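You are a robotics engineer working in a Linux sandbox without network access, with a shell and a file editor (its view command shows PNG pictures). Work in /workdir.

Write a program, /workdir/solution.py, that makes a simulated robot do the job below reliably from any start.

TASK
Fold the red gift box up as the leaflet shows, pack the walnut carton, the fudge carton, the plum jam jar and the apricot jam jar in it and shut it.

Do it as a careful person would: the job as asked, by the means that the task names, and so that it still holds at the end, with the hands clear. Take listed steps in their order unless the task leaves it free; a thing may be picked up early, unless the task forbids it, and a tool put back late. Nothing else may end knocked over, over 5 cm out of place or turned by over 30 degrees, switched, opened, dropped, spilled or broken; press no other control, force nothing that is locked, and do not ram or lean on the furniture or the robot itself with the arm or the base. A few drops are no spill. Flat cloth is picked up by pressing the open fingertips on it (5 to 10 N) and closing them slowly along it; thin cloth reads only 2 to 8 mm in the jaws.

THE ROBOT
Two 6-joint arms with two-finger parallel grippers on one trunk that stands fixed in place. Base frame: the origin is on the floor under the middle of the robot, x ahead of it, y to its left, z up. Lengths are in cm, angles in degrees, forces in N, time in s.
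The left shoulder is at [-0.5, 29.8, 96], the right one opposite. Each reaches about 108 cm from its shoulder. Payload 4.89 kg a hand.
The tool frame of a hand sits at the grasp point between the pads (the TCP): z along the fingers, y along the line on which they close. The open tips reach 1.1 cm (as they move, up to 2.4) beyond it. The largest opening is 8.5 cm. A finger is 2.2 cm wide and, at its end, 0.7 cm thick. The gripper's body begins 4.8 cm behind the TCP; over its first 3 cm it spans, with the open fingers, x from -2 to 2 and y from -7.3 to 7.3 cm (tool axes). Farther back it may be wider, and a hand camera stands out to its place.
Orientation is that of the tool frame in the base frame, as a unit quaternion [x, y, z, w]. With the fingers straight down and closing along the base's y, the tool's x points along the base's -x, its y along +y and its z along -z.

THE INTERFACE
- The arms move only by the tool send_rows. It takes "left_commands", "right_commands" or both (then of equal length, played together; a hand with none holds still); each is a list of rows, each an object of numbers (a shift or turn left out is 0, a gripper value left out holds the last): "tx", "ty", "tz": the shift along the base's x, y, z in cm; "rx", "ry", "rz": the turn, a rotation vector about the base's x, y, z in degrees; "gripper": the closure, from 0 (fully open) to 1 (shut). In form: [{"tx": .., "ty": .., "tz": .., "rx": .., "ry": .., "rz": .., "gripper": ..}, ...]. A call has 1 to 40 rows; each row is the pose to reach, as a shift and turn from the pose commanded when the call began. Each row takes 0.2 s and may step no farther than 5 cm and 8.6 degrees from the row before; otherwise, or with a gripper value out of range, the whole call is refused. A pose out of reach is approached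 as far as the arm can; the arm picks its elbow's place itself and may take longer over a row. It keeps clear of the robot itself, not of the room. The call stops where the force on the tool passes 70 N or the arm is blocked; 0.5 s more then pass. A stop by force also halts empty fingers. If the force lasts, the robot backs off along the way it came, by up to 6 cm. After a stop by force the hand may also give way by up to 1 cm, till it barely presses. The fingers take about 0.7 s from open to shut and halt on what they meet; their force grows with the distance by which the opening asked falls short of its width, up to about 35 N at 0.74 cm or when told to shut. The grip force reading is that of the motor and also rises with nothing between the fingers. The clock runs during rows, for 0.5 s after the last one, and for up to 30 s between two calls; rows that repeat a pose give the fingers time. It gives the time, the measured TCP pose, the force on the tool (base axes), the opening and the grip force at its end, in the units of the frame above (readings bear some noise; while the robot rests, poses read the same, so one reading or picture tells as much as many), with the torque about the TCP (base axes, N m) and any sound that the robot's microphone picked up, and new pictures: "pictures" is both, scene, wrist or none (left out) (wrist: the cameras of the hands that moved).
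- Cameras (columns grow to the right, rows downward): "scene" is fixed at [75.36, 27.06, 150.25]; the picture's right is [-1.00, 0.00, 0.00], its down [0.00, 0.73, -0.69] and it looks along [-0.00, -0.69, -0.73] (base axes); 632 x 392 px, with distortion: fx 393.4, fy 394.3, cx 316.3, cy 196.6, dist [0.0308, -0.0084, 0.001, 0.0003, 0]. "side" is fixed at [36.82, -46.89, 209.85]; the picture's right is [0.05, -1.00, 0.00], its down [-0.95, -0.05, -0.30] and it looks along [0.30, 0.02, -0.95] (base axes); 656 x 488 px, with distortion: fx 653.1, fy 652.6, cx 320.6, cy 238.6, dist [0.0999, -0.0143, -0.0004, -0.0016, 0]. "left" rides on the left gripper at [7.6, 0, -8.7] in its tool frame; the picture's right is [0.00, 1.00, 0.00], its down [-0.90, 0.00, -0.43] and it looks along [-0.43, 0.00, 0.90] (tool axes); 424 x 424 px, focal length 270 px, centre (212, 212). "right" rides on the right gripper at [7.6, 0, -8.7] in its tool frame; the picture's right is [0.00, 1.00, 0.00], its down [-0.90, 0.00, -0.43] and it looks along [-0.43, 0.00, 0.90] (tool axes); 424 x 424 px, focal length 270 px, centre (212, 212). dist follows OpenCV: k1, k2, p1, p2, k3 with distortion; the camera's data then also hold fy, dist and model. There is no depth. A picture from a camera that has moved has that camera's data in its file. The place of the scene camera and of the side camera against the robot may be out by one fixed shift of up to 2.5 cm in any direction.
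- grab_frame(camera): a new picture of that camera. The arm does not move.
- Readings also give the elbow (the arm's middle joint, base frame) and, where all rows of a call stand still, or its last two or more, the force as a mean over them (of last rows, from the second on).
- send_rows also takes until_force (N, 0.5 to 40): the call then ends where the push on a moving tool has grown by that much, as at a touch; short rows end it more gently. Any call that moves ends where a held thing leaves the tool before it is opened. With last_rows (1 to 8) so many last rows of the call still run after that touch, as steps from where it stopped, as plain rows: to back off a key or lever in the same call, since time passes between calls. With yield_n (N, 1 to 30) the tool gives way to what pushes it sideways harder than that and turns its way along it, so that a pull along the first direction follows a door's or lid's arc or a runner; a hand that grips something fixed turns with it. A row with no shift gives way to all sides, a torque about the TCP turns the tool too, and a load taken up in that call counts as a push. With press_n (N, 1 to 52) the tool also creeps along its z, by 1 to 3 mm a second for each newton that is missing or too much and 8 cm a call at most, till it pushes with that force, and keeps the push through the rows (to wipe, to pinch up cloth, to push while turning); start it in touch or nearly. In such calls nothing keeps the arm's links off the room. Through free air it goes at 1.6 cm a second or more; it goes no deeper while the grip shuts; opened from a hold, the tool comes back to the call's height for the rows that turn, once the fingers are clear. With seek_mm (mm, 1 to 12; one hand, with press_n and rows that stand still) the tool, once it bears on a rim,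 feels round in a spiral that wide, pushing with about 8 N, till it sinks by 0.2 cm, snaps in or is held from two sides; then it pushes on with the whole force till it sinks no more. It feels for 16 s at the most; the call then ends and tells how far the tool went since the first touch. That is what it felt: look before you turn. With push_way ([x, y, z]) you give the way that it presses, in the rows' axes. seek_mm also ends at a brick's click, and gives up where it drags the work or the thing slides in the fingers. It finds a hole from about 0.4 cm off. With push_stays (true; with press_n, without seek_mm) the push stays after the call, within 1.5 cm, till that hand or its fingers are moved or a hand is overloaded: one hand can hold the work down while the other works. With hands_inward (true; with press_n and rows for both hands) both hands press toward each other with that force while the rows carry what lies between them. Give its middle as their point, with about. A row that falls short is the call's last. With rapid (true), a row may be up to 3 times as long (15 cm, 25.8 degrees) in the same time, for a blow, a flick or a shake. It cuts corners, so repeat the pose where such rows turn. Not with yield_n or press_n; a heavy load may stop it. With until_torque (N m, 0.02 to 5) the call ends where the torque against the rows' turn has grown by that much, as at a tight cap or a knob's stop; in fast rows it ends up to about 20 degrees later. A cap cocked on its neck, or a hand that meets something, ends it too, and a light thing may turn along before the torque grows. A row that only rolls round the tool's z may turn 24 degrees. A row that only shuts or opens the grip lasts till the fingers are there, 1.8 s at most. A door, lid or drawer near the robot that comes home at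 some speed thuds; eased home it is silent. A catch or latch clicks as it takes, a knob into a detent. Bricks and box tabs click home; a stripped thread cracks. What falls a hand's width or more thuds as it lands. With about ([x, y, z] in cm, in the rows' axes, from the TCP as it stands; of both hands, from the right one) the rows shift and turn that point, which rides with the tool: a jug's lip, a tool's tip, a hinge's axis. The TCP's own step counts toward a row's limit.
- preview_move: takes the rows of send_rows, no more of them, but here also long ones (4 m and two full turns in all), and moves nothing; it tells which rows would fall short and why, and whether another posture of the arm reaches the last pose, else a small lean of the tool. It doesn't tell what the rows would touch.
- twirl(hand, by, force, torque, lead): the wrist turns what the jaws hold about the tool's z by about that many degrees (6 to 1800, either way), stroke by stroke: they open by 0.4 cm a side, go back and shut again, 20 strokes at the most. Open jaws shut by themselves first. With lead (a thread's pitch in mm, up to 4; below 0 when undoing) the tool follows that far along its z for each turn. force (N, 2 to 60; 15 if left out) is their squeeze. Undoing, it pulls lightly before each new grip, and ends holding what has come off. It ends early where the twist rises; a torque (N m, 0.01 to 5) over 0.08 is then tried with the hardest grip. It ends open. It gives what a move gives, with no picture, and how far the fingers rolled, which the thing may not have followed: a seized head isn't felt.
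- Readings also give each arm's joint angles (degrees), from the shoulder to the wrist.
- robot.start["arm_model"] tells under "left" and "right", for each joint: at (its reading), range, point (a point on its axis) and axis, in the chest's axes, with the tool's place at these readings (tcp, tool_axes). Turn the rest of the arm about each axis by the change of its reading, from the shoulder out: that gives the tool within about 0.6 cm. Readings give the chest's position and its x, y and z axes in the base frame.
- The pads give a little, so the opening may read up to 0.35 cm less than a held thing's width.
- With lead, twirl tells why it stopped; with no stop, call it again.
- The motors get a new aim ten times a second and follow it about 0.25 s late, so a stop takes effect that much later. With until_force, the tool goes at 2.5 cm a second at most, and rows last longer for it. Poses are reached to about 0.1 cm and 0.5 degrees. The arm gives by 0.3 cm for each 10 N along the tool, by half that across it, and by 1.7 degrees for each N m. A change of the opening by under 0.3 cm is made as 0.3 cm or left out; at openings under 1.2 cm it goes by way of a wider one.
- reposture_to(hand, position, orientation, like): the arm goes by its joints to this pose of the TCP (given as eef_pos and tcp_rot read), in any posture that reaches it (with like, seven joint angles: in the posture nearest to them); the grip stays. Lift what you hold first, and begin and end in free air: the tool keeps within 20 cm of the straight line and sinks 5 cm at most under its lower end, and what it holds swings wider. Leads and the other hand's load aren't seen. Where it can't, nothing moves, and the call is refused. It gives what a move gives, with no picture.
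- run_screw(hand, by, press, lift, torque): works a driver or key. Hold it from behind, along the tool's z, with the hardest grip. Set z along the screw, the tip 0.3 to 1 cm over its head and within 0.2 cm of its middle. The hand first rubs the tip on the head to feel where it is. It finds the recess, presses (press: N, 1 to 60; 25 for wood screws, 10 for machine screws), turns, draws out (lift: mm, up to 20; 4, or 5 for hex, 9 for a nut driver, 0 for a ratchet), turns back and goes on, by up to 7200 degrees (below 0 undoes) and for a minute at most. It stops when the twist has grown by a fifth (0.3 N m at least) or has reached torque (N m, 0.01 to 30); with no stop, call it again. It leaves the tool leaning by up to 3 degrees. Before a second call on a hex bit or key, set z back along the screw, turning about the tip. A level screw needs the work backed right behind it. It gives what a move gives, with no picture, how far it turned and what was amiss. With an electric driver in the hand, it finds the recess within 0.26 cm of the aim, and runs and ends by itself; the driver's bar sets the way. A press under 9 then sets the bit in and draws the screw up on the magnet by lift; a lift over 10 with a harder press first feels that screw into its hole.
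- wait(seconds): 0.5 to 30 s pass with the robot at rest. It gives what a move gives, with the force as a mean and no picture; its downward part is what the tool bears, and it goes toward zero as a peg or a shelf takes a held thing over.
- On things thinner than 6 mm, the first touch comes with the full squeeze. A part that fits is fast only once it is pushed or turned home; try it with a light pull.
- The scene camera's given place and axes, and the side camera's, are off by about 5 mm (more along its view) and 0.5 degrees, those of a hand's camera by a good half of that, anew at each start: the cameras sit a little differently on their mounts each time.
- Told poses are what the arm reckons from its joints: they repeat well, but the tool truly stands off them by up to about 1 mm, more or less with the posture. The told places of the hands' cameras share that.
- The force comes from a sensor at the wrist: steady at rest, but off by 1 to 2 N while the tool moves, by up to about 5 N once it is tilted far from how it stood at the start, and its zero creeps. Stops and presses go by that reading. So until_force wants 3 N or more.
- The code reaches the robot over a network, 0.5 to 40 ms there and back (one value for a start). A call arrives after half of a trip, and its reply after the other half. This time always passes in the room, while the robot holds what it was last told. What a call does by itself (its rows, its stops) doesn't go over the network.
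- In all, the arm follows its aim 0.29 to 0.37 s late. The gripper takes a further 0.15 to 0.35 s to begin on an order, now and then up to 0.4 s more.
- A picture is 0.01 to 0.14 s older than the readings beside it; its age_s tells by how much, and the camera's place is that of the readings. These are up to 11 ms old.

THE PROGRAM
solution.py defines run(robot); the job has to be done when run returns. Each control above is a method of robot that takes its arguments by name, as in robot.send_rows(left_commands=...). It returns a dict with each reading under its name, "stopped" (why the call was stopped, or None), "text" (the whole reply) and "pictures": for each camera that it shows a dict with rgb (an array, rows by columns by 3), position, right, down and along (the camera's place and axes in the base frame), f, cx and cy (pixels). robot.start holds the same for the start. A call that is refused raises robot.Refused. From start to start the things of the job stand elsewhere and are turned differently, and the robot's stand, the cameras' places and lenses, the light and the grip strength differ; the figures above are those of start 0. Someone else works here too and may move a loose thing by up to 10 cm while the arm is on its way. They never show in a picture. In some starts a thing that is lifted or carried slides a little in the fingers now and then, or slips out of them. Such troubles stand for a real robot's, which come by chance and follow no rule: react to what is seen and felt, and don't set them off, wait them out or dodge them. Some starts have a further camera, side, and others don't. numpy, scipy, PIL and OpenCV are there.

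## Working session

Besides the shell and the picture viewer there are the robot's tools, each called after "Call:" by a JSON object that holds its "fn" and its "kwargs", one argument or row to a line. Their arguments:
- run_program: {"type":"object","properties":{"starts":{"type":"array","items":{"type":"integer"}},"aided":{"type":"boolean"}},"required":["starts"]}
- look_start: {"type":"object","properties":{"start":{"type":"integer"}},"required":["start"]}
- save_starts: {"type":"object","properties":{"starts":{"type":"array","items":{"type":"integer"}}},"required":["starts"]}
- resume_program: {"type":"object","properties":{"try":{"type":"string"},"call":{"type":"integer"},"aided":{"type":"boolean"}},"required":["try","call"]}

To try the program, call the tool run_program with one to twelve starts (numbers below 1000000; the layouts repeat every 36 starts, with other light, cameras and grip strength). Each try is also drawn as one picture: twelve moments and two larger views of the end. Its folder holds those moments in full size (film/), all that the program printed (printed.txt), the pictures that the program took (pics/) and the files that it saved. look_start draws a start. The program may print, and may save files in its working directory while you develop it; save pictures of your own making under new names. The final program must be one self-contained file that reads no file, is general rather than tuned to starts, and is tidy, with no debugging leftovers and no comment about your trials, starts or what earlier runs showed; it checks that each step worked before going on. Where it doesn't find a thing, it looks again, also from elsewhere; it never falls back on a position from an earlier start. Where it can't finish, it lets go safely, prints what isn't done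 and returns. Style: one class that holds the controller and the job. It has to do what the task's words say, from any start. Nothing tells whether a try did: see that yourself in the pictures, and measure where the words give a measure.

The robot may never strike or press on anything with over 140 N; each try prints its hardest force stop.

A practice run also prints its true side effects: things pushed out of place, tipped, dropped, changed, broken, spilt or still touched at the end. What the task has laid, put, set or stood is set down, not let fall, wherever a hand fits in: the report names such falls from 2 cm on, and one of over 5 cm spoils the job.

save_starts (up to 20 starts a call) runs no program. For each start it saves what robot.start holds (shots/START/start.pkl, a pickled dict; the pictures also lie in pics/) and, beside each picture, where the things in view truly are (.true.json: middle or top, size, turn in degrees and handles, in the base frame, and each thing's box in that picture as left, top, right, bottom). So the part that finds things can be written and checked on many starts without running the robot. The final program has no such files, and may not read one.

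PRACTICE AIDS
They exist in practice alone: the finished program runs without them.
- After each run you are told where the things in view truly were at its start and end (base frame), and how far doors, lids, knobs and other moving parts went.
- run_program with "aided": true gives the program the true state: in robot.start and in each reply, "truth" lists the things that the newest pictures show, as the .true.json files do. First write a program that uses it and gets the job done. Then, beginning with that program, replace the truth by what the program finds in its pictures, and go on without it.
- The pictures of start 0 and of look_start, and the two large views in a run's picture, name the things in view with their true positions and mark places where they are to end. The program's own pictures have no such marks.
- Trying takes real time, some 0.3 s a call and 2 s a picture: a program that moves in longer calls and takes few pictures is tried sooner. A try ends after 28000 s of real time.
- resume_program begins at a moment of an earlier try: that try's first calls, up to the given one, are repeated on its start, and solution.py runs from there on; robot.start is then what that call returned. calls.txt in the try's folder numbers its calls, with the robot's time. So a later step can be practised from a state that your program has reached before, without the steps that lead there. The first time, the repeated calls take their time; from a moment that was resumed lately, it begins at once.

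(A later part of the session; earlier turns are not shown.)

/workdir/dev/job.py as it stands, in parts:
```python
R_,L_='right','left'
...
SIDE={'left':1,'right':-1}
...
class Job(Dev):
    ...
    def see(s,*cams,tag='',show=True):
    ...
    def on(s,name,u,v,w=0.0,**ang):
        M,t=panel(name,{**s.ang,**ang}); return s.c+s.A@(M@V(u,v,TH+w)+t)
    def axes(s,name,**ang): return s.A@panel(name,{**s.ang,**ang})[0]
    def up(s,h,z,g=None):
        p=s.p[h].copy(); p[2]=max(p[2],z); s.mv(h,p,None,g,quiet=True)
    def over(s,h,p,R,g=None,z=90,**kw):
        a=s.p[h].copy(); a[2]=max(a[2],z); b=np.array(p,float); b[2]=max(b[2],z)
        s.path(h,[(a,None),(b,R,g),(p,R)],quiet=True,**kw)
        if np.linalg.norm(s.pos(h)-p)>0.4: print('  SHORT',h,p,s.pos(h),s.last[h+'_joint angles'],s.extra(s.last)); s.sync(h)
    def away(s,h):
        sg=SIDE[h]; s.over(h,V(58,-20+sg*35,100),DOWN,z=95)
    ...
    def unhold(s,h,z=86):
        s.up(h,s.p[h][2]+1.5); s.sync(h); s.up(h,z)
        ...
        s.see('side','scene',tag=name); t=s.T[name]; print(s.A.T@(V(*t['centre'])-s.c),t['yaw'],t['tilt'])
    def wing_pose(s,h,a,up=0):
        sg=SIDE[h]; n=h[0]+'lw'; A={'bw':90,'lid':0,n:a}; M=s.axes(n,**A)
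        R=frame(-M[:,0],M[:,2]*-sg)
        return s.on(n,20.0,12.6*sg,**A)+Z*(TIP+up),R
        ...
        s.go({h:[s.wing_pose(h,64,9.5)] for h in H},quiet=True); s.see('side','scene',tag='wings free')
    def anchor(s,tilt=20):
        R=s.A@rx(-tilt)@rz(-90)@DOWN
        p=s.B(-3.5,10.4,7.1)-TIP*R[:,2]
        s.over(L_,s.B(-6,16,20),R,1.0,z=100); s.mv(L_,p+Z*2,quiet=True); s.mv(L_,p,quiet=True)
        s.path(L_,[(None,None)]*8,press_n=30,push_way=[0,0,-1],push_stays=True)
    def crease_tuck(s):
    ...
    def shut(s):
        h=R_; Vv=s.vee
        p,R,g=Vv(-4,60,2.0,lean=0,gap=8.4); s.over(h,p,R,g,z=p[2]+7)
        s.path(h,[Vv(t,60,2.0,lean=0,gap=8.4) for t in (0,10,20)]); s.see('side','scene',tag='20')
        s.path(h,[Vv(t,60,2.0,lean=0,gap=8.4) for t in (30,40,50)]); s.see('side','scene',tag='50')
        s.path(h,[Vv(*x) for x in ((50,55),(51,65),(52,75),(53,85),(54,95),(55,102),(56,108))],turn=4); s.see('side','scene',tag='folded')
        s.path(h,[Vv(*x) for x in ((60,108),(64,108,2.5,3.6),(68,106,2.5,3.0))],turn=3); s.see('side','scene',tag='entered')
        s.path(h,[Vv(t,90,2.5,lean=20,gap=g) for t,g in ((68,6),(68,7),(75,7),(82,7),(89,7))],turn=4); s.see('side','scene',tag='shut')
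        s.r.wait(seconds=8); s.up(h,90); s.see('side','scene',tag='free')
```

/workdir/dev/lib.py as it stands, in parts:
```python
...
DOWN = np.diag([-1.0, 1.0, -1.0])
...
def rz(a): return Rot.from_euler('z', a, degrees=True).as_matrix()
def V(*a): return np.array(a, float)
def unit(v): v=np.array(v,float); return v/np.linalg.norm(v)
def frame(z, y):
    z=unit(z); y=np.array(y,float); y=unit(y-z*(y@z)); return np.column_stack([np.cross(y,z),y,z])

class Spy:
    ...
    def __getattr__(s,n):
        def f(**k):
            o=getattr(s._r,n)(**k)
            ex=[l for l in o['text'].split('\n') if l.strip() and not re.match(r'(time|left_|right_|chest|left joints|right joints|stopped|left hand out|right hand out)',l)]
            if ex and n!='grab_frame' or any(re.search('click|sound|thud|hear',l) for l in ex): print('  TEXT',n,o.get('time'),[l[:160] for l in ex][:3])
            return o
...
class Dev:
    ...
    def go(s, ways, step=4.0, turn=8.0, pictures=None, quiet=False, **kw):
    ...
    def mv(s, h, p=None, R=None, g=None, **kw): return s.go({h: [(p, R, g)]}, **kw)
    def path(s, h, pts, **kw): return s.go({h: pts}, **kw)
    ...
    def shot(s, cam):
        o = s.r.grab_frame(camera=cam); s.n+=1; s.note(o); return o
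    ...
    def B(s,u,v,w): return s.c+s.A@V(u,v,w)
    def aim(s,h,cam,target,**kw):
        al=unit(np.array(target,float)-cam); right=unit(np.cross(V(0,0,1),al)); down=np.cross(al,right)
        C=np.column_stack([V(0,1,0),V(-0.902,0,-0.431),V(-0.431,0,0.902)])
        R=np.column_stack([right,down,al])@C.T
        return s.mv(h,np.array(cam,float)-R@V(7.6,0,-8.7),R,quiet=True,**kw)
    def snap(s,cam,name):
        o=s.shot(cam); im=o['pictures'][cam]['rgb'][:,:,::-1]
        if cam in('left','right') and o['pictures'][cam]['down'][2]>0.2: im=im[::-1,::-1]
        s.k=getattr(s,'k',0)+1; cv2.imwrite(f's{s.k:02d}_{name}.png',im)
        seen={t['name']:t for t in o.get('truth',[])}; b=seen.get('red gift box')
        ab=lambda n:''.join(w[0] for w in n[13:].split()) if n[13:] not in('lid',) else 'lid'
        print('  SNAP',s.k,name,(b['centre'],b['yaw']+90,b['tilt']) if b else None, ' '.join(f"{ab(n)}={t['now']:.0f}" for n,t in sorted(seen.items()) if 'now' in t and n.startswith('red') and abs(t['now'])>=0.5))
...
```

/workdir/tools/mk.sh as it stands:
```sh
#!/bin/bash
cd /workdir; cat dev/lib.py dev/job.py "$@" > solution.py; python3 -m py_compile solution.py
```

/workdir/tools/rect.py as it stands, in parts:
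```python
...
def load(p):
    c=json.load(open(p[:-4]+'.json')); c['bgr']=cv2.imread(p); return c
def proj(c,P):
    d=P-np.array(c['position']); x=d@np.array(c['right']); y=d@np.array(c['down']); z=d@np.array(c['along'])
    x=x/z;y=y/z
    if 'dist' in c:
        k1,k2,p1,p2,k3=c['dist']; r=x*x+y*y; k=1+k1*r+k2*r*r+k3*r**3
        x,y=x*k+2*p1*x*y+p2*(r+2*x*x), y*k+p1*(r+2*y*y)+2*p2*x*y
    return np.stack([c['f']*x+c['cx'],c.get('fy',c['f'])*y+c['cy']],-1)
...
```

```bash
cd /workdir; head -12 runs/033_start0/printed.txt | cut -c1-260; awk '$1>263' runs/033_start0/calls.txt | head -34 | tr '\n' ';'
```

```text
 SEE  #3 ([69.6, -23.5, 74.1], -1.0, 0) bw=90 fw=90 liw=91 lwt=88 rwt=89
#7 t=499.9 l: p=[ 75.92 -11.06  90.45] err=[-0.05 -0.05  0.05] F=[0.4 1.1 1.3] gap=0.28 r: p=[ 75.56 -36.2   90.41] err=[0.03 0.01 0.  ] F=[-0.4  0.1  0.9] gap=0.28  
#8 t=503.4 l: p=[ 72.1  -15.8   90.45] err=[-0.   -0.01  0.05] F=[0.7 2.3 0.7] gap=0.28 r: p=[ 71.83 -31.32  90.42] err=[-0.   -0.02  0.02] F=[ 0.8 -1.4  0.7] gap=0.28  
 SEE wings #10 ([69.6, -23.6, 74.1], -1.0, 0) liw=91 llw=104 low=90 lwt=88 rbe=90 riw=90 rlw=104 row=90 rwt=89
 SEE wings free #15 ([69.6, -23.6, 74.1], 0.0, 0) liw=91 llw=60 low=90 lwt=88 riw=90 rlw=60 row=90 rwt=89
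#19 t=523.5 l: p=[ 66.13 -12.47  82.81] err=[0. 0. 0.] F=[-6.5  3.6 29.8] gap=0.0  
#21 t=527.8 r: p=[ 75.77 -26.62 101.12] err=[0. 0. 0.] F=[-0.2 -0.5  2.3] gap=0.0 STOP:stopped in row 4 (right hand): the force on the tool changed by as much as  
top [ 0.02 -0.02  0.02]
#22 t=530.1 r: p=[ 72.28 -26.62 100.76] err=[ 0.02 -0.02  0.69] F=[-0.9 -0.4 13.7] gap=0.0  
 SEE tuck begun #24 ([69.6, -23.7, 74.1], 0.0, 0) bw=90 fw=90 liw=91 llw=64 low=90 lwt=88 lid=8 rlw=60 rwt=89 tf=7
#25 t=532.7 r: p=[ 68.93 -26.66  93.52] err=[0.02 0.04 0.09] F=[0.  3.2 2. ] gap=0.0  
 SEE tuck held #27 ([69.6, -23.7, 74.1], -1.0, 0) bw=89 fw=90 liw=91 llw=60 low=90 lwt=88 rlw=60 rwt=89 tf=104
264 489.5 s send_rows;265 489.6 s grab_frame;266 489.6 s grab_frame;267 493.4 s send_rows;268 497.1 s send_rows;269 498.0 s send_rows;270 499.9 s send_rows;271 503.4 s send_rows;272 503.4 s grab_frame;273 503.5 s grab_frame;274 511.0 s wait;275 513.0 s send_rows;276 514.3 s send_rows;277 515.8 s send_rows;278 515.8 s grab_frame;279 515.9 s grab_frame;280 519.0 s send_rows;281 520.3 s send_rows;282 521.2 s send_rows;283 523.5 s send_rows;284 526.3 s send_rows;285 527.8 s send_rows;286 530.1 s send_rows;287 530.2 s grab_frame;288 530.2 s grab_frame;289 532.7 s send_rows;290 532.8 s grab_frame;291 532.8 s grab_frame;292 540.4 s wait;293 541.9 s send_rows;294 541.9 s grab_frame;295 542.0 s grab_frame;296 545.7 s send_rows;297 547.0 s send_rows;
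```

```bash
cd /workdir
python3 - <<'E'
s=open('dev/job.py').read()
a=s.index("    def wing_pose("); b=s.index("    def anchor(")
s=s[:a]+'''    def wing_pose(s,h,a,lid=0,back=0,skew=33):
        sg=SIDE[h]; n=h[0]+'lw'; A={'bw':90,'lid':lid,n:a}; M=s.axes(n,**A)
        R=frame(-M@V(np.cos(np.radians(skew)),sg*np.sin(np.radians(skew)),0),M[:,2]*-sg)
        return s.on(n,20.0,12.2*sg,**A)-R[:,2]*(TIP+back),R
    def wings(s):
        H=(L_,R_)
        for h in H: s.over(h,*s.wing_pose(h,0,0,5),0.5,z=100)
        s.go({h:[s.wing_pose(h,0)] for h in H},quiet=True); s.go({h:[(None,None,1.0)] for h in H})
        s.go({h:[s.wing_pose(h,a) for a in range(0,97,8)] for h in H}); s.see('side','scene',tag='wings')
        s.go({h:[s.wing_pose(h,96,a) for a in range(0,49,4)] for h in H},until_force=15); s.see('side','scene',tag='lid'); s.r.wait(seconds=7)
        s.go({h:[(None,None,0.8)] for h in H},quiet=True)
        s.go({h:[s.wing_pose(h,96,48,4),(s.wing_pose(h,96,48,9)[0]+s.A@V(0,SIDE[h]*6,0),None)] for h in H}); s.see('side','scene',tag='wings free')
'''+s[b:]
s=s.replace("s.over(L_,s.B(-6,16,20),R,1.0,z=100)","s.over(L_,s.B(-6,16,16),R,1.0,z=90)")
a=s.index("        p,R,g=Vv(-4,60"); b=s.index("        s.path(h,[Vv(*x) for x in ((50,55)")
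s=s[:a]+'''        p,R,g=Vv(25,60,2.0,lean=0,gap=8.4); s.over(h,p,R,g,z=100)
        if s.path(h,[Vv(t,60,2.0,lean=0,gap=8.4) for t in (30,40,50)],until_force=12)['stopped']: return
        s.see('side','scene',tag='50')
'''+s[b:]
s=s.replace("turn=4); s.see('side','scene',tag='folded')","turn=4,until_force=20); s.see('side','scene',tag='folded')").replace("turn=3); s.see('side','scene',tag='entered')","turn=3,until_force=15); s.see('side','scene',tag='entered')").replace("turn=4); s.see('side','scene',tag='shut')","turn=4,until_force=20); s.see('side','scene',tag='shut')")
open('dev/job.py','w').write(s)
s=open('dev/lib.py').read()
s=s.replace("(time|left_|","(stops so far|time|left_|")
open('dev/lib.py','w').write(s)
E
cat > dev/e17.py <<'E'
def run(robot):
    d=Job(robot); d.up(R_,104); d.see('side','scene')
    d.crease_tuck(); d.wings(); d.anchor(); d.shut(); d.unhold(L_,92); d.away(L_)
    d.aim(R_,V(52,-40,104),d.B(0,0,5)); d.snap(R_,'r')
E
tools/mk.sh dev/e17.py
```

```text
(no output)
```

Call:
{"fn": "resume_program", "kwargs": {
  "try": "032_start0",
  "call": 263,
  "aided": true
}}

```text
start 0: the program ran to its end; ended at 585 s after 56 calls; force stops 0; side effects: none; picture: runs/034_start0/film.png
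truly, at the start (base frame, cm): red gift box middle [74.7, -34.1, 74.1], turned -83.0 degrees; walnut carton middle [88.1, -9.5, 75.1], turned -63.0 degrees; red gift box inside top [75.1, -34.0, 74.3], turned -83.0 degrees; fudge carton middle [88.9, -53.5, 75.1], turned -94.0 degrees; plum jam jar middle [70.1, -4.7, 76.0], turned -65.0 degrees; apricot jam jar middle [82.2, -64.0, 76.0], turned -72.0 degrees; jar lid middle [72.5, 12.0, 75.3], turned 0.0 degrees; red gift box right front ear middle [67.0, -47.4, 74.1], turned to -0.0 degrees (shut 90.0, open 0.0); red gift box left inner wall middle [72.0, -13.9, 74.1], turned to 0.0 degrees (shut 90.0, open 0.0); red gift box left wall top middle [72.5, -17.4, 74.1], turned to 0.0 degrees (shut 90.0, open 0.0); red gift box left front ear middle [63.8, -23.1, 74.1], turned to -0.0 degrees (shut 90.0, open 0.0); red gift box front wall middle [65.3, -35.3, 74.1], turned to 0.0 degrees (shut 90.0, open 0.0); red gift box right wall top middle [76.9, -50.7, 74.1], turned to 0.0 degrees (shut 90.0, open 0.0); red gift box right outer wall middle [76.4, -47.1, 74.1], turned to 0.0 degrees (shut 90.0, open 0.0); red gift box right inner wall middle [77.3, -54.3, 74.1], turned to 0.0 degrees (shut 90.0, open 0.0); red gift box left outer wall middle [73.0, -21.0, 74.1], turned to 0.0 degrees (shut 90.0, open 0.0)
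truly, at the end (base frame, cm): red gift box right wall top middle [69.6, -33.1, 80.8], turned to 88.9 degrees (shut 90.0, open 0.0); red gift box right front ear middle [66.1, -33.0, 77.4], turned to 89.5 degrees (shut 90.0, open 0.0); red gift box right lid wing middle [69.5, -32.3, 78.4], turned to 89.0 degrees (shut 90.0, open 0.0); red gift box lid middle [69.8, -23.5, 80.8], turned to 87.9 degrees (shut 90.0, open 0.0); red gift box tuck flap middle [63.9, -23.4, 78.0], turned to 91.7 degrees (shut 90.0, open 0.0); red gift box right inner wall middle [69.6, -32.7, 77.5], turned to 90.4 degrees (shut 90.0, open 0.0); red gift box right outer wall middle [69.6, -33.4, 77.5], turned to 89.6 degrees (shut 90.0, open 0.0); red gift box front wall middle [63.6, -23.4, 77.4], turned to 89.2 degrees (shut 90.0, open 0.0); red gift box left wall top middle [70.0, -14.0, 80.8], turned to 88.6 degrees (shut 90.0, open 0.0); red gift box back wall middle [75.9, -23.7, 77.5], turned to 91.1 degrees (shut 90.0, open 0.0); red gift box left lid wing middle [69.9, -14.8, 78.4], turned to 88.6 degrees (shut 90.0, open 0.0); jar lid middle [72.5, 12.0, 75.3], turned 0.0 degrees; red gift box left inner wall middle [70.0, -14.4, 77.5], turned to 91.2 degrees (shut 90.0, open 0.0); red gift box left outer wall middle [70.0, -13.7, 77.5], turned to 89.6 degrees (shut 90.0, open 0.0); sauerkraut jar middle [77.5, 27.0, 80.2], turned -90.0 degrees; airlock float middle [83.5, 15.5, 75.7], turned 0.0 degrees
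truly, parts that move: red gift box right front ear turns from 90 (shut) to 0 (open) degrees: -0 at the start, -0 to 89.5 on the way, 89.5 at the end; red gift box left inner wall turns from 90 (shut) to 0 (open) degrees: 0 at the start, 0 to 91.4 on the way, 91.2 at the end; red gift box left wall top turns from 90 (shut) to 0 (open) degrees: 0 at the start, 0 to 88.6 on the way, 88.6 at the end; red gift box left front ear turns from 90 (shut) to 0 (open) degrees: -0 at the start, -0 to -0 on the way, -0 at the end; red gift box front wall turns from 90 (shut) to 0 (open) degrees: 0 at the start, 0 to 90.5 on the way, 89.2 at the end; red gift box right wall top turns from 90 (shut) to 0 (open) degrees: 0 at the start, 0 to 89.1 on the way, 88.9 at the end; red gift box right outer wall turns from 90 (shut) to 0 (open) degrees: 0 at the start, 0 to 89.6 on the way, 89.6 at the end; red gift box right inner wall turns from 90 (shut) to 0 (open) degrees: 0 at the start, 0 to 90.4 on the way, 90.4 at the end
 p=[ 76.01 -10.05  90.03] err=[0.03 0.04 0.02] F=[-0.3  1.8  0.3] gap=0.28 r: p=[ 75.49 -37.13  89.98] err=[-0.02 -0.01 -0.03] F=[1.2 0.9 1.2] gap=0.28  
#19 t=520.5 l: p=[ 71.1  -15.28  90.07] err=[-0.    0.05  0.06] F=[ 0.9 -0.7  0.8] gap=0.28 r: p=[ 70.83 -31.74  90.04] err=[ 0.01 -0.02  0.03] F=[ 1.3  3.4 -0.5] gap=0.32  
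 SEE wings #21 ([69.6, -23.5, 74.1], -1.0, 0) liw=91 llw=96 low=90 lwt=88 riw=90 rlw=96 row=90 rwt=89 tf=61
#22 t=525.3 l: p=[ 65.75 -15.2   83.44] err=[-0.    0.04  0.07] F=[ 2.6 -1.2  2.2] gap=0.28 r: p=[ 65.48 -31.65  83.41] err=[ 0.01 -0.02  0.04] F=[ 3.8  4.6 -0.8] gap=0.32  
 SEE lid #24 ([69.7, -23.5, 74.1], -1.0, 0) liw=91 llw=96 low=90 lwt=88 lid=46 riw=90 rlw=95 row=90 rwt=89 tf=61
#26 t=535.3 l: p=[ 59.43 -12.48  84.43] err=[ 2.35 -2.89 -0.36] F=[ 0.9 -0.5 -1.6] gap=1.68 r: p=[ 61.07 -32.02  84.14] err=[ 4.47  4.94 -0.65] F=[ 3.3  5.4 -2. ] gap=1.68  right hand out of reach, approached as far as the arm can: row 2 (row 2: joint 4 at its end (1 is at the shoulder); short by 2.9 cm and 0.0 degrees)
 SEE wings free #28 ([69.7, -23.5, 74.1], -1.0, 0) fw=90 liw=91 llw=87 low=90 lwt=88 riw=90 rlw=87 row=90 rwt=89 tf=60
  SHORT left [63.98 -7.4  90.  ] [ 66.36 -10.29  89.57] [25.7, 41.8, 0.0, 73.7, 124.2, 71.7, -63.9] 
#32 t=543.8 l: p=[ 66.47 -12.24  82.8 ] err=[0. 0. 0.] F=[-7.3  3.4 30. ] gap=0.0  
  SHORT right [ 67.49 -26.46  90.93] [ 71.85 -21.51  90.46] [6.2, 32.4, 0.0, 83.7, 115.5, 90.3, -83.0] 
#34 t=553.9 r: p=[ 64.13 -26.38  88.29] err=[ 0.11  0.02 -0.05] F=[ 1.6 -0.7  2.3] gap=8.44  
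 SEE 50 #36 ([69.8, -23.5, 74.1], -1.0, 0) fw=90 liw=91 llw=89 low=90 lwt=88 lid=48 riw=90 rlw=88 rwt=89 tf=61
#37 t=558.8 r: p=[ 65.04 -26.43  86.62] err=[-0.03 -0.01 -0.02] F=[-1.7  3.1  2.1] gap=4.24  
 SEE folded #39 ([69.8, -23.5, 74.1], -1.0, 0) fw=90 liw=91 llw=89 low=90 lwt=88 lid=54 riw=90 rlw=88 rwt=89 tf=109
#40 t=561.3 r: p=[ 64.29 -26.42  85.14] err=[-0.03 -0.02  0.01] F=[-0.6  2.8  2.4] gap=3.64  
 SEE entered #42 ([69.8, -23.5, 74.1], -1.0, 0) fw=90 liw=91 llw=89 low=90 lwt=88 lid=66 riw=90 rlw=89 rwt=89 tf=106
#43 t=564.7 r: p=[ 62.64 -26.35  81.29] err=[ 0.08  0.02 -0.03] F=[1.8 0.9 3.2] gap=7.08  
 SEE shut #45 ([69.8, -23.5, 74.1], -1.0, 0) fw=89 liw=91 llw=89 low=90 lwt=88 lid=88 riw=90 rlw=89 rwt=89 tf=92
 SEE free #48 ([69.8, -23.5, 74.1], -1.0, 0) fw=89 liw=91 llw=89 low=90 lwt=89 lid=88 riw=90 rlw=89 rwt=89 tf=92
  SNAP 1 r None bw=91 fw=89 liw=91 llw=89 low=90 lwt=89 lid=88 rfe=90 riw=90 rlw=89 row=90 rwt=89 tf=92
```

View /workdir/runs/034_start0/s01_r.png

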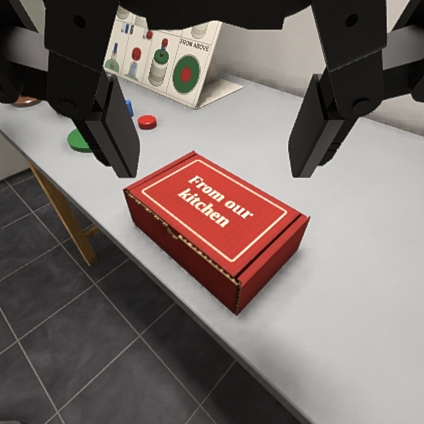

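```bash
cd /workdir
head -8 runs/034_start0/printed.txt | cut -c1-250; cp -r dev dev_aided_backup
```

```text
 SEE  #3 ([69.6, -23.5, 74.1], -1.0, 0) bw=90 fw=90 liw=91 lwt=88 rwt=89
#5 t=492.8 r: p=[ 75.72 -26.58 101.12] err=[0. 0. 0.] F=[-0.1 -0.2  1.8] gap=0.0 STOP:stopped in row 4 (right hand): the force on the tool changed by as much as  
top [0.02 0.03 0.02]
#6 t=495.1 r: p=[ 72.19 -26.55 100.78] err=[-0.02 -0.    0.71] F=[-0.8 -0.1 13.8] gap=0.0  
 SEE tuck begun #8 ([69.6, -23.5, 74.1], -1.0, 0) bw=90 fw=90 lwt=88 lid=8 rbe=90 riw=90 row=90 rwt=89 tf=4
#9 t=497.7 r: p=[ 68.78 -26.5   93.6 ] err=[-0.07 -0.01  0.17] F=[-0.4  1.6  2.2] gap=0.0  
 SEE tuck held #11 ([69.6, -23.5, 74.1], -1.0, 0) bw=89 fw=90 lwt=88 riw=90 row=90 rwt=89 tf=104
 SEE tuck free #14 ([69.6, -23.5, 74.1], -1.0, 0) bw=89 fw=90 lwt=88 riw=90 row=90 rwt=89 tf=61
```

```bash
cd /workdir; python3 - <<'E'
import json,glob,numpy as np,cv2,pickle,sys
sys.path.insert(0,'tools'); from rect import *
ims=[]
for s in range(36):
    T={}
    for f in glob.glob(f'shots/{s}/pics/*.true.json'):
        for t in json.load(open(f))['things']: T[t['name']]=t
    st=pickle.load(open(f'shots/{s}/start.pkl','rb'))
    b=T['red gift box']; g=lambda n:np.array(T[n]['centre'][:2]) if n in T else np.array([np.nan]*2)
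    print(s,b['centre'],round(b['yaw']+90),'lid',g('jar lid'),'f-a',round(np.linalg.norm(g('fudge carton')-g('apricot jam jar')),1),'w-p',round(np.linalg.norm(g('walnut carton')-g('plum jam jar')),1),g('walnut carton'),np.round(st['left_eef_pos']),np.round(st['right_eef_pos']),st['pictures']['right']['f'],st['pictures']['right']['rgb'].shape[:2],'dist' in st['pictures']['right'])
    if s<24:
        ims.append(cv2.resize(cv2.imread(glob.glob(f'shots/{s}/pics/*_right.png')[0]),(212,212),interpolation=cv2.INTER_AREA))
cv2.imwrite('view/a.png',np.vstack([np.hstack(ims[i:i+6]) for i in range(0,24,6)]))
print(st['pictures']['right'].keys(), [k for k in st])
E
```

```text
0 [74.7, -34.1, 74.1] 7 lid [72.5 12. ] f-a 12.5 w-p 18.6 [88.1 -9.5] [ 56.   0. 102.] [ 55. -53. 106.] 270.1 (424, 424) False
1 [78.1, -35.3, 74.1] -3 lid [72.5 12. ] f-a 22.0 w-p 16.8 [ 90.9 -12.5] [ 56.   3. 107.] [ 40. -45. 102.] 270.1 (424, 424) False
2 [78.1, -29.1, 74.1] -5 lid [72.5 12. ] f-a 18.0 w-p 27.9 [92.2 -5.5] [65.  1. 99.] [ 53. -50. 102.] 270.1 (424, 424) False
3 [80.0, -30.9, 74.1] -1 lid [72.5 12. ] f-a 18.7 w-p 33.1 [101.9 -11.8] [65.  3. 99.] [ 48. -43.  99.] 270.1 (424, 424) False
4 [73.2, -34.9, 74.1] -6 lid [72.5 12. ] f-a 21.8 w-p 8.2 [86.1 -5.4] [ 56.  -5. 106.] [ 54. -58.  98.] 270.1 (424, 424) False
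5 [78.5, -32.7, 74.1] 6 lid [72.5 12. ] f-a 16.1 w-p 26.5 [ 93.6 -10.3] [ 56.   1. 100.] [ 48. -43. 106.] 270.1 (424, 424) False
6 [73.1, -28.2, 74.1] 6 lid [72.5 12. ] f-a 19.2 w-p 13.0 [94.4 -4.4] [ 56.  -1. 106.] [ 48. -42. 104.] 270.1 (424, 424) False
7 [76.2, -26.4, 74.1] -4 lid [72.5 12. ] f-a 10.6 w-p 14.0 [96.9 -8.5] [ 55.   9. 102.] [ 55. -51. 100.] 270.1 (424, 424) False
8 [73.9, -27.1, 74.1] 4 lid [72.5 12. ] f-a 11.9 w-p 10.7 [95.7 -5. ] [ 55.   9. 103.] [ 60. -50. 108.] 270.1 (424, 424) False
9 [77.2, -29.9, 74.1] -3 lid [72.5 12. ] f-a 13.9 w-p 25.5 [ 95.5 -11. ] [ 56.   6. 105.] [ 51. -42. 100.] 270.1 (424, 424) False
10 [73.5, -31.0, 74.1] 2 lid [72.5 12. ] f-a 10.1 w-p 13.6 [84.5 -5.6] [ 56.  -0. 107.] [ 50. -44. 100.] 270.1 (424, 424) False
11 [78.7, -35.4, 74.1] 4 lid [72.5 12. ] f-a 15.5 w-p 31.9 [ 95.6 -14.6] [56. -4. 98.] [ 48. -46. 108.] 270.1 (424, 424) False
12 [77.8, -29.9, 74.1] 3 lid [72.5 12. ] f-a 22.9 w-p 26.1 [92.4 -9.2] [60.  4. 98.] [ 51. -60. 101.] 270.1 (424, 424) False
13 [77.2, -33.4, 74.1] 9 lid [nan nan] f-a 27.8 w-p 10.6 [87.8 -9.3] [ 44.  48. 102.] [ 58. -54. 108.] 270.1 (424, 424) False
14 [76.6, -29.0, 74.1] -11 lid [72.5 12. ] f-a 12.6 w-p 28.0 [95.1 -4.8] [ 56.  -2. 105.] [ 50. -53.  97.] 270.1 (424, 424) False
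15 [73.0, -33.5, 74.1] 9 lid [72.5 12. ] f-a 19.8 w-p 9.1 [94.5 -7. ] [ 56.   4. 104.] [ 47. -46.  98.] 270.1 (424, 424) False
16 [76.3, -33.9, 74.1] 2 lid [72.5 12. ] f-a 8.5 w-p 24.3 [93.4 -8.6] [ 56.   3. 107.] [ 40. -48.  99.] 270.1 (424, 424) False
17 [74.4, -32.1, 74.1] 10 lid [72.5 12. ] f-a 25.6 w-p 15.8 [97.9 -7.6] [ 56.   2. 107.] [ 40. -47. 103.] 270.1 (424, 424) False
18 [72.4, -31.4, 74.1] 12 lid [72.5 12. ] f-a 15.4 w-p 19.2 [85.1 -3.7] [ 64.   6. 101.] [ 52. -44. 104.] 270.1 (424, 424) False
19 [72.6, -30.6, 74.1] -18 lid [72.5 12. ] f-a 11.8 w-p 37.9 [103.  -18.1] [56. -2. 99.] [ 46. -50. 105.] 270.1 (424, 424) False
20 [78.1, -25.3, 74.1] -6 lid [72.5 12. ] f-a 20.6 w-p 32.1 [97.3 -6. ] [65. -0. 98.] [ 47. -48. 100.] 270.1 (424, 424) False
21 [73.3, -30.6, 74.1] 11 lid [72.5 12. ] f-a 23.8 w-p 9.6 [87.3 -6.7] [ 56.   3. 108.] [ 47. -42. 104.] 270.1 (424, 424) False
22 [79.2, -33.7, 74.1] -3 lid [72.5 12. ] f-a 22.8 w-p 30.5 [ 98.5 -11.5] [ 56.   1. 100.] [ 59. -53. 107.] 270.1 (424, 424) False
23 [74.9, -33.4, 74.1] 1 lid [72.5 12. ] f-a 12.7 w-p 17.9 [89.9 -7.4] [ 65.   4. 100.] [ 43. -48.  99.] 270.1 (424, 424) False
24 [74.3, -27.7, 74.1] 8 lid [72.5 12. ] f-a 16.4 w-p 20.2 [98.3 -7.6] [ 56.  -1. 106.] [ 47. -43. 102.] 270.1 (424, 424) False
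25 [78.5, -27.5, 74.1] -5 lid [nan nan] f-a 16.0 w-p 10.6 [93.1 -8.4] [ 57.  55. 100.] [ 54. -49. 101.] 270.1 (424, 424) False
26 [75.4, -27.5, 74.1] -6 lid [72.5 12. ] f-a 16.5 w-p 17.8 [86.7 -1.8] [ 56.   0. 101.] [ 52. -55. 106.] 270.1 (424, 424) False
27 [73.6, -31.2, 74.1] 20 lid [nan nan] f-a 13.2 w-p 16.3 [91.4 -7.9] [58. 52. 98.] [ 54. -58.  98.] 270.1 (424, 424) False
28 [73.5, -28.6, 74.1] -9 lid [72.5 12. ] f-a 14.7 w-p 28.5 [95. -6.] [64.  5. 97.] [ 46. -45.  99.] 270.1 (424, 424) False
29 [74.9, -29.9, 74.1] -5 lid [72.5 12. ] f-a 17.5 w-p 20.5 [87.5 -5.6] [ 56.   5. 106.] [ 55. -49. 101.] 270.1 (424, 424) False
30 [75.3, -29.3, 74.1] 5 lid [72.5 12. ] f-a 23.1 w-p 21.7 [87.1 -2.8] [ 56.  -4. 107.] [ 55. -47.  98.] 270.1 (424, 424) False
31 [78.8, -30.1, 74.1] 4 lid [72.5 12. ] f-a 16.1 w-p 32.9 [99.4 -9.2] [ 56.  -4. 104.] [ 49. -48. 100.] 270.1 (424, 424) False
32 [77.8, -34.7, 74.1] -8 lid [72.5 12. ] f-a 24.6 w-p 17.4 [87.1 -6.3] [ 56.  -4. 102.] [ 56. -51. 107.] 270.1 (424, 424) False
33 [74.1, -33.9, 74.1] 7 lid [72.5 12. ] f-a 19.0 w-p 19.5 [98.5 -9.4] [ 56.   6. 108.] [ 41. -47.  98.] 270.1 (424, 424) False
34 [74.3, -34.9, 74.1] 4 lid [72.5 12. ] f-a 10.5 w-p 26.9 [ 91.6 -14.2] [ 56.  -2. 105.] [ 47. -42. 100.] 270.1 (424, 424) False
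35 [76.5, -30.5, 74.1] -1 lid [72.5 12. ] f-a 24.6 w-p 27.3 [ 93.  -10.4] [ 56.   3. 107.] [ 51. -46.  98.] 270.1 (424, 424) False
dict_keys(['position', 'right', 'down', 'along', 'f', 'cx', 'cy', 'age_s', 'rgb']) ['stopped', 'text', 'time', 'left_eef_pos', 'left_tcp_rot', 'left_contact_force', 'left_moment', 'left_finger_gap', 'left_grasp_force', 'left_joint angles', 'left_elbow', 'right_eef_pos', 'right_tcp_rot', 'right_contact_force', 'right_moment', 'right_finger_gap', 'right_grasp_force', 'right_joint angles', 'right_elbow', 'chest position', 'chest axes', 'pictures', 'arm_model']
```

View /workdir/view/a.png

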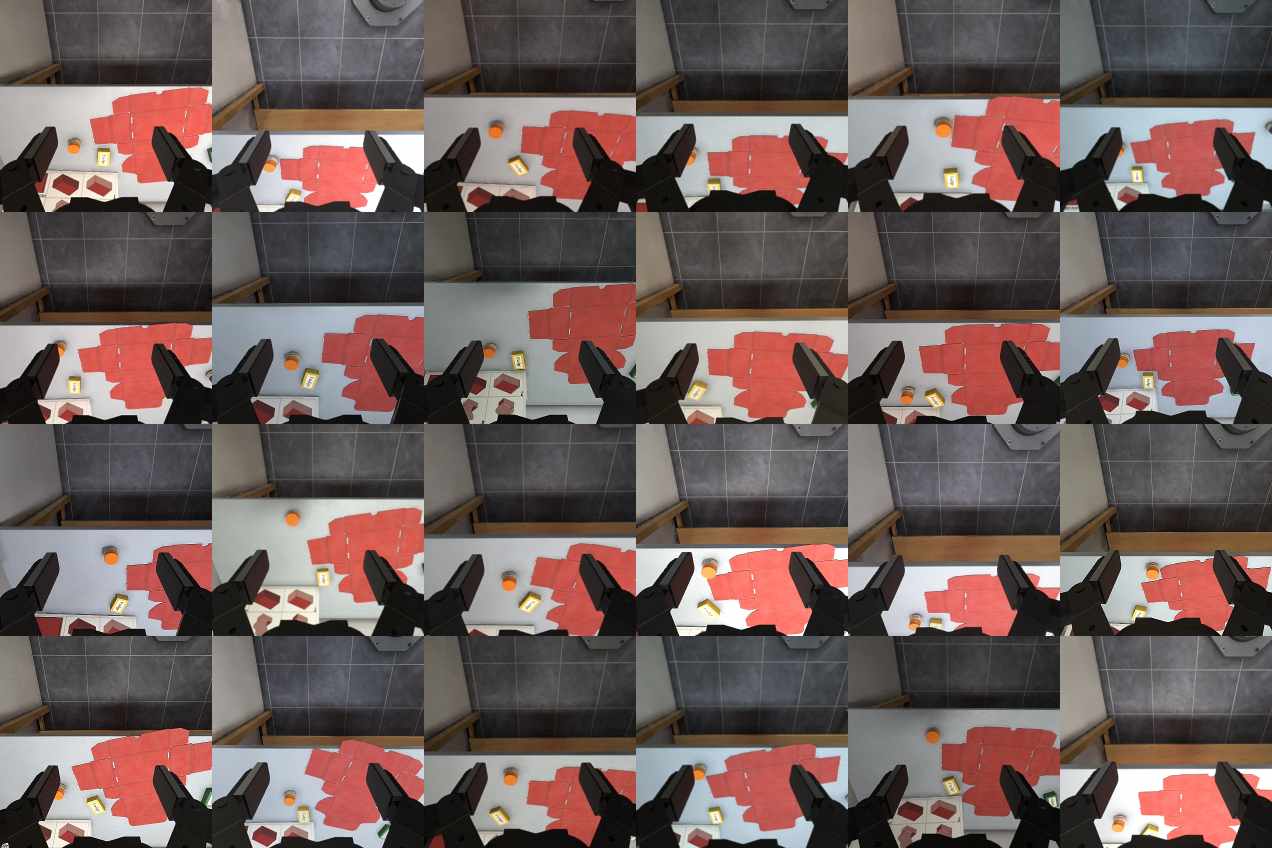

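```bash
cd /workdir; python3 - <<'E'
import json,glob,numpy as np,cv2,pickle,sys
sys.path.insert(0,'tools'); from rect import *
for s in (0,2,4,8,13,18,19,27):
    c=load(glob.glob(f'shots/{s}/pics/*_right.png')[0]); xs=np.arange(50,66,0.05)
    q=proj(c,np.stack([xs,0*xs-70,0*xs+74],-1)).astype(np.float32)
    g=cv2.remap(c['bgr'],q[None,:,0]-.5,q[None,:,1]-.5,cv2.INTER_LINEAR)[0,:,0].astype(float)
    k=np.argmax(np.diff(cv2.GaussianBlur(g[None],(0,0),3)[0])); print(s,round(xs[k],2),g[::16].astype(int))
E
cat > dev/e18.py <<'E'
def run(robot):
    d=Job(robot)
    d.over(L_,V(55,25,104),DOWN,z=100)
    def view(cam,target,yaw):
        al=unit(V(*target)-V(*cam)); right=rz(yaw)@V(0,1,0); right=unit(right-al*(right@al)); down=np.cross(al,right)
        C=np.column_stack([V(0,1,0),V(-0.902,0,-0.431),V(-0.431,0,0.902)])
        R=np.column_stack([right,down,al])@C.T
        d.mv(R_,V(*cam)-R@V(7.6,0,-8.7),R,0.0); d.shot(R_)
    view((66,-50,116),(86,-52,74),0)
    view((68,-42,116),(80,-15,74),75)
    view((66,-18,114),(92,-12,74),0)
    view((78,-24,116),(80,-42,74),-75)
    view((72,-32,112),(90,-32,74),0)
E
tools/mk.sh dev/e18.py
```

```text
0 60.4 [ 96  97  95  87  75  65  49  32  29  34   3   7  29 123 179 182 184 188
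 191 194]
2 60.35 [ 84  84  82  70  56  31  46  24  25  44  44  45  60 114 154 154 158 155
 158 155]
4 60.2 [ 96  91  76  60  59  29  32  19  32  37  41  30  85 164 182 191 191 194
 191 191]
8 60.65 [ 74  74  71  72  72  73  71  69  59  46  33  24  24  61 111 110 113 118
 119 119]
13 59.55 [ 95  95  94  98  93  89  81  68  56  33  33  24  54 133 146 147 154 158
 160 167]
18 60.65 [130 129 120 116  91  64  39  52  31  28  29  61  68  72 203 199 198 200
 201 202]
19 60.15 [ 69  61  63  39  41  58  66  65  65  64  64  71  84 206 208 208 208 208
 209 211]
27 60.85 [ 79  74  68  57  39  24  25  14  21  23  30  23  36  54 162 161 168 167
 170 167]
```

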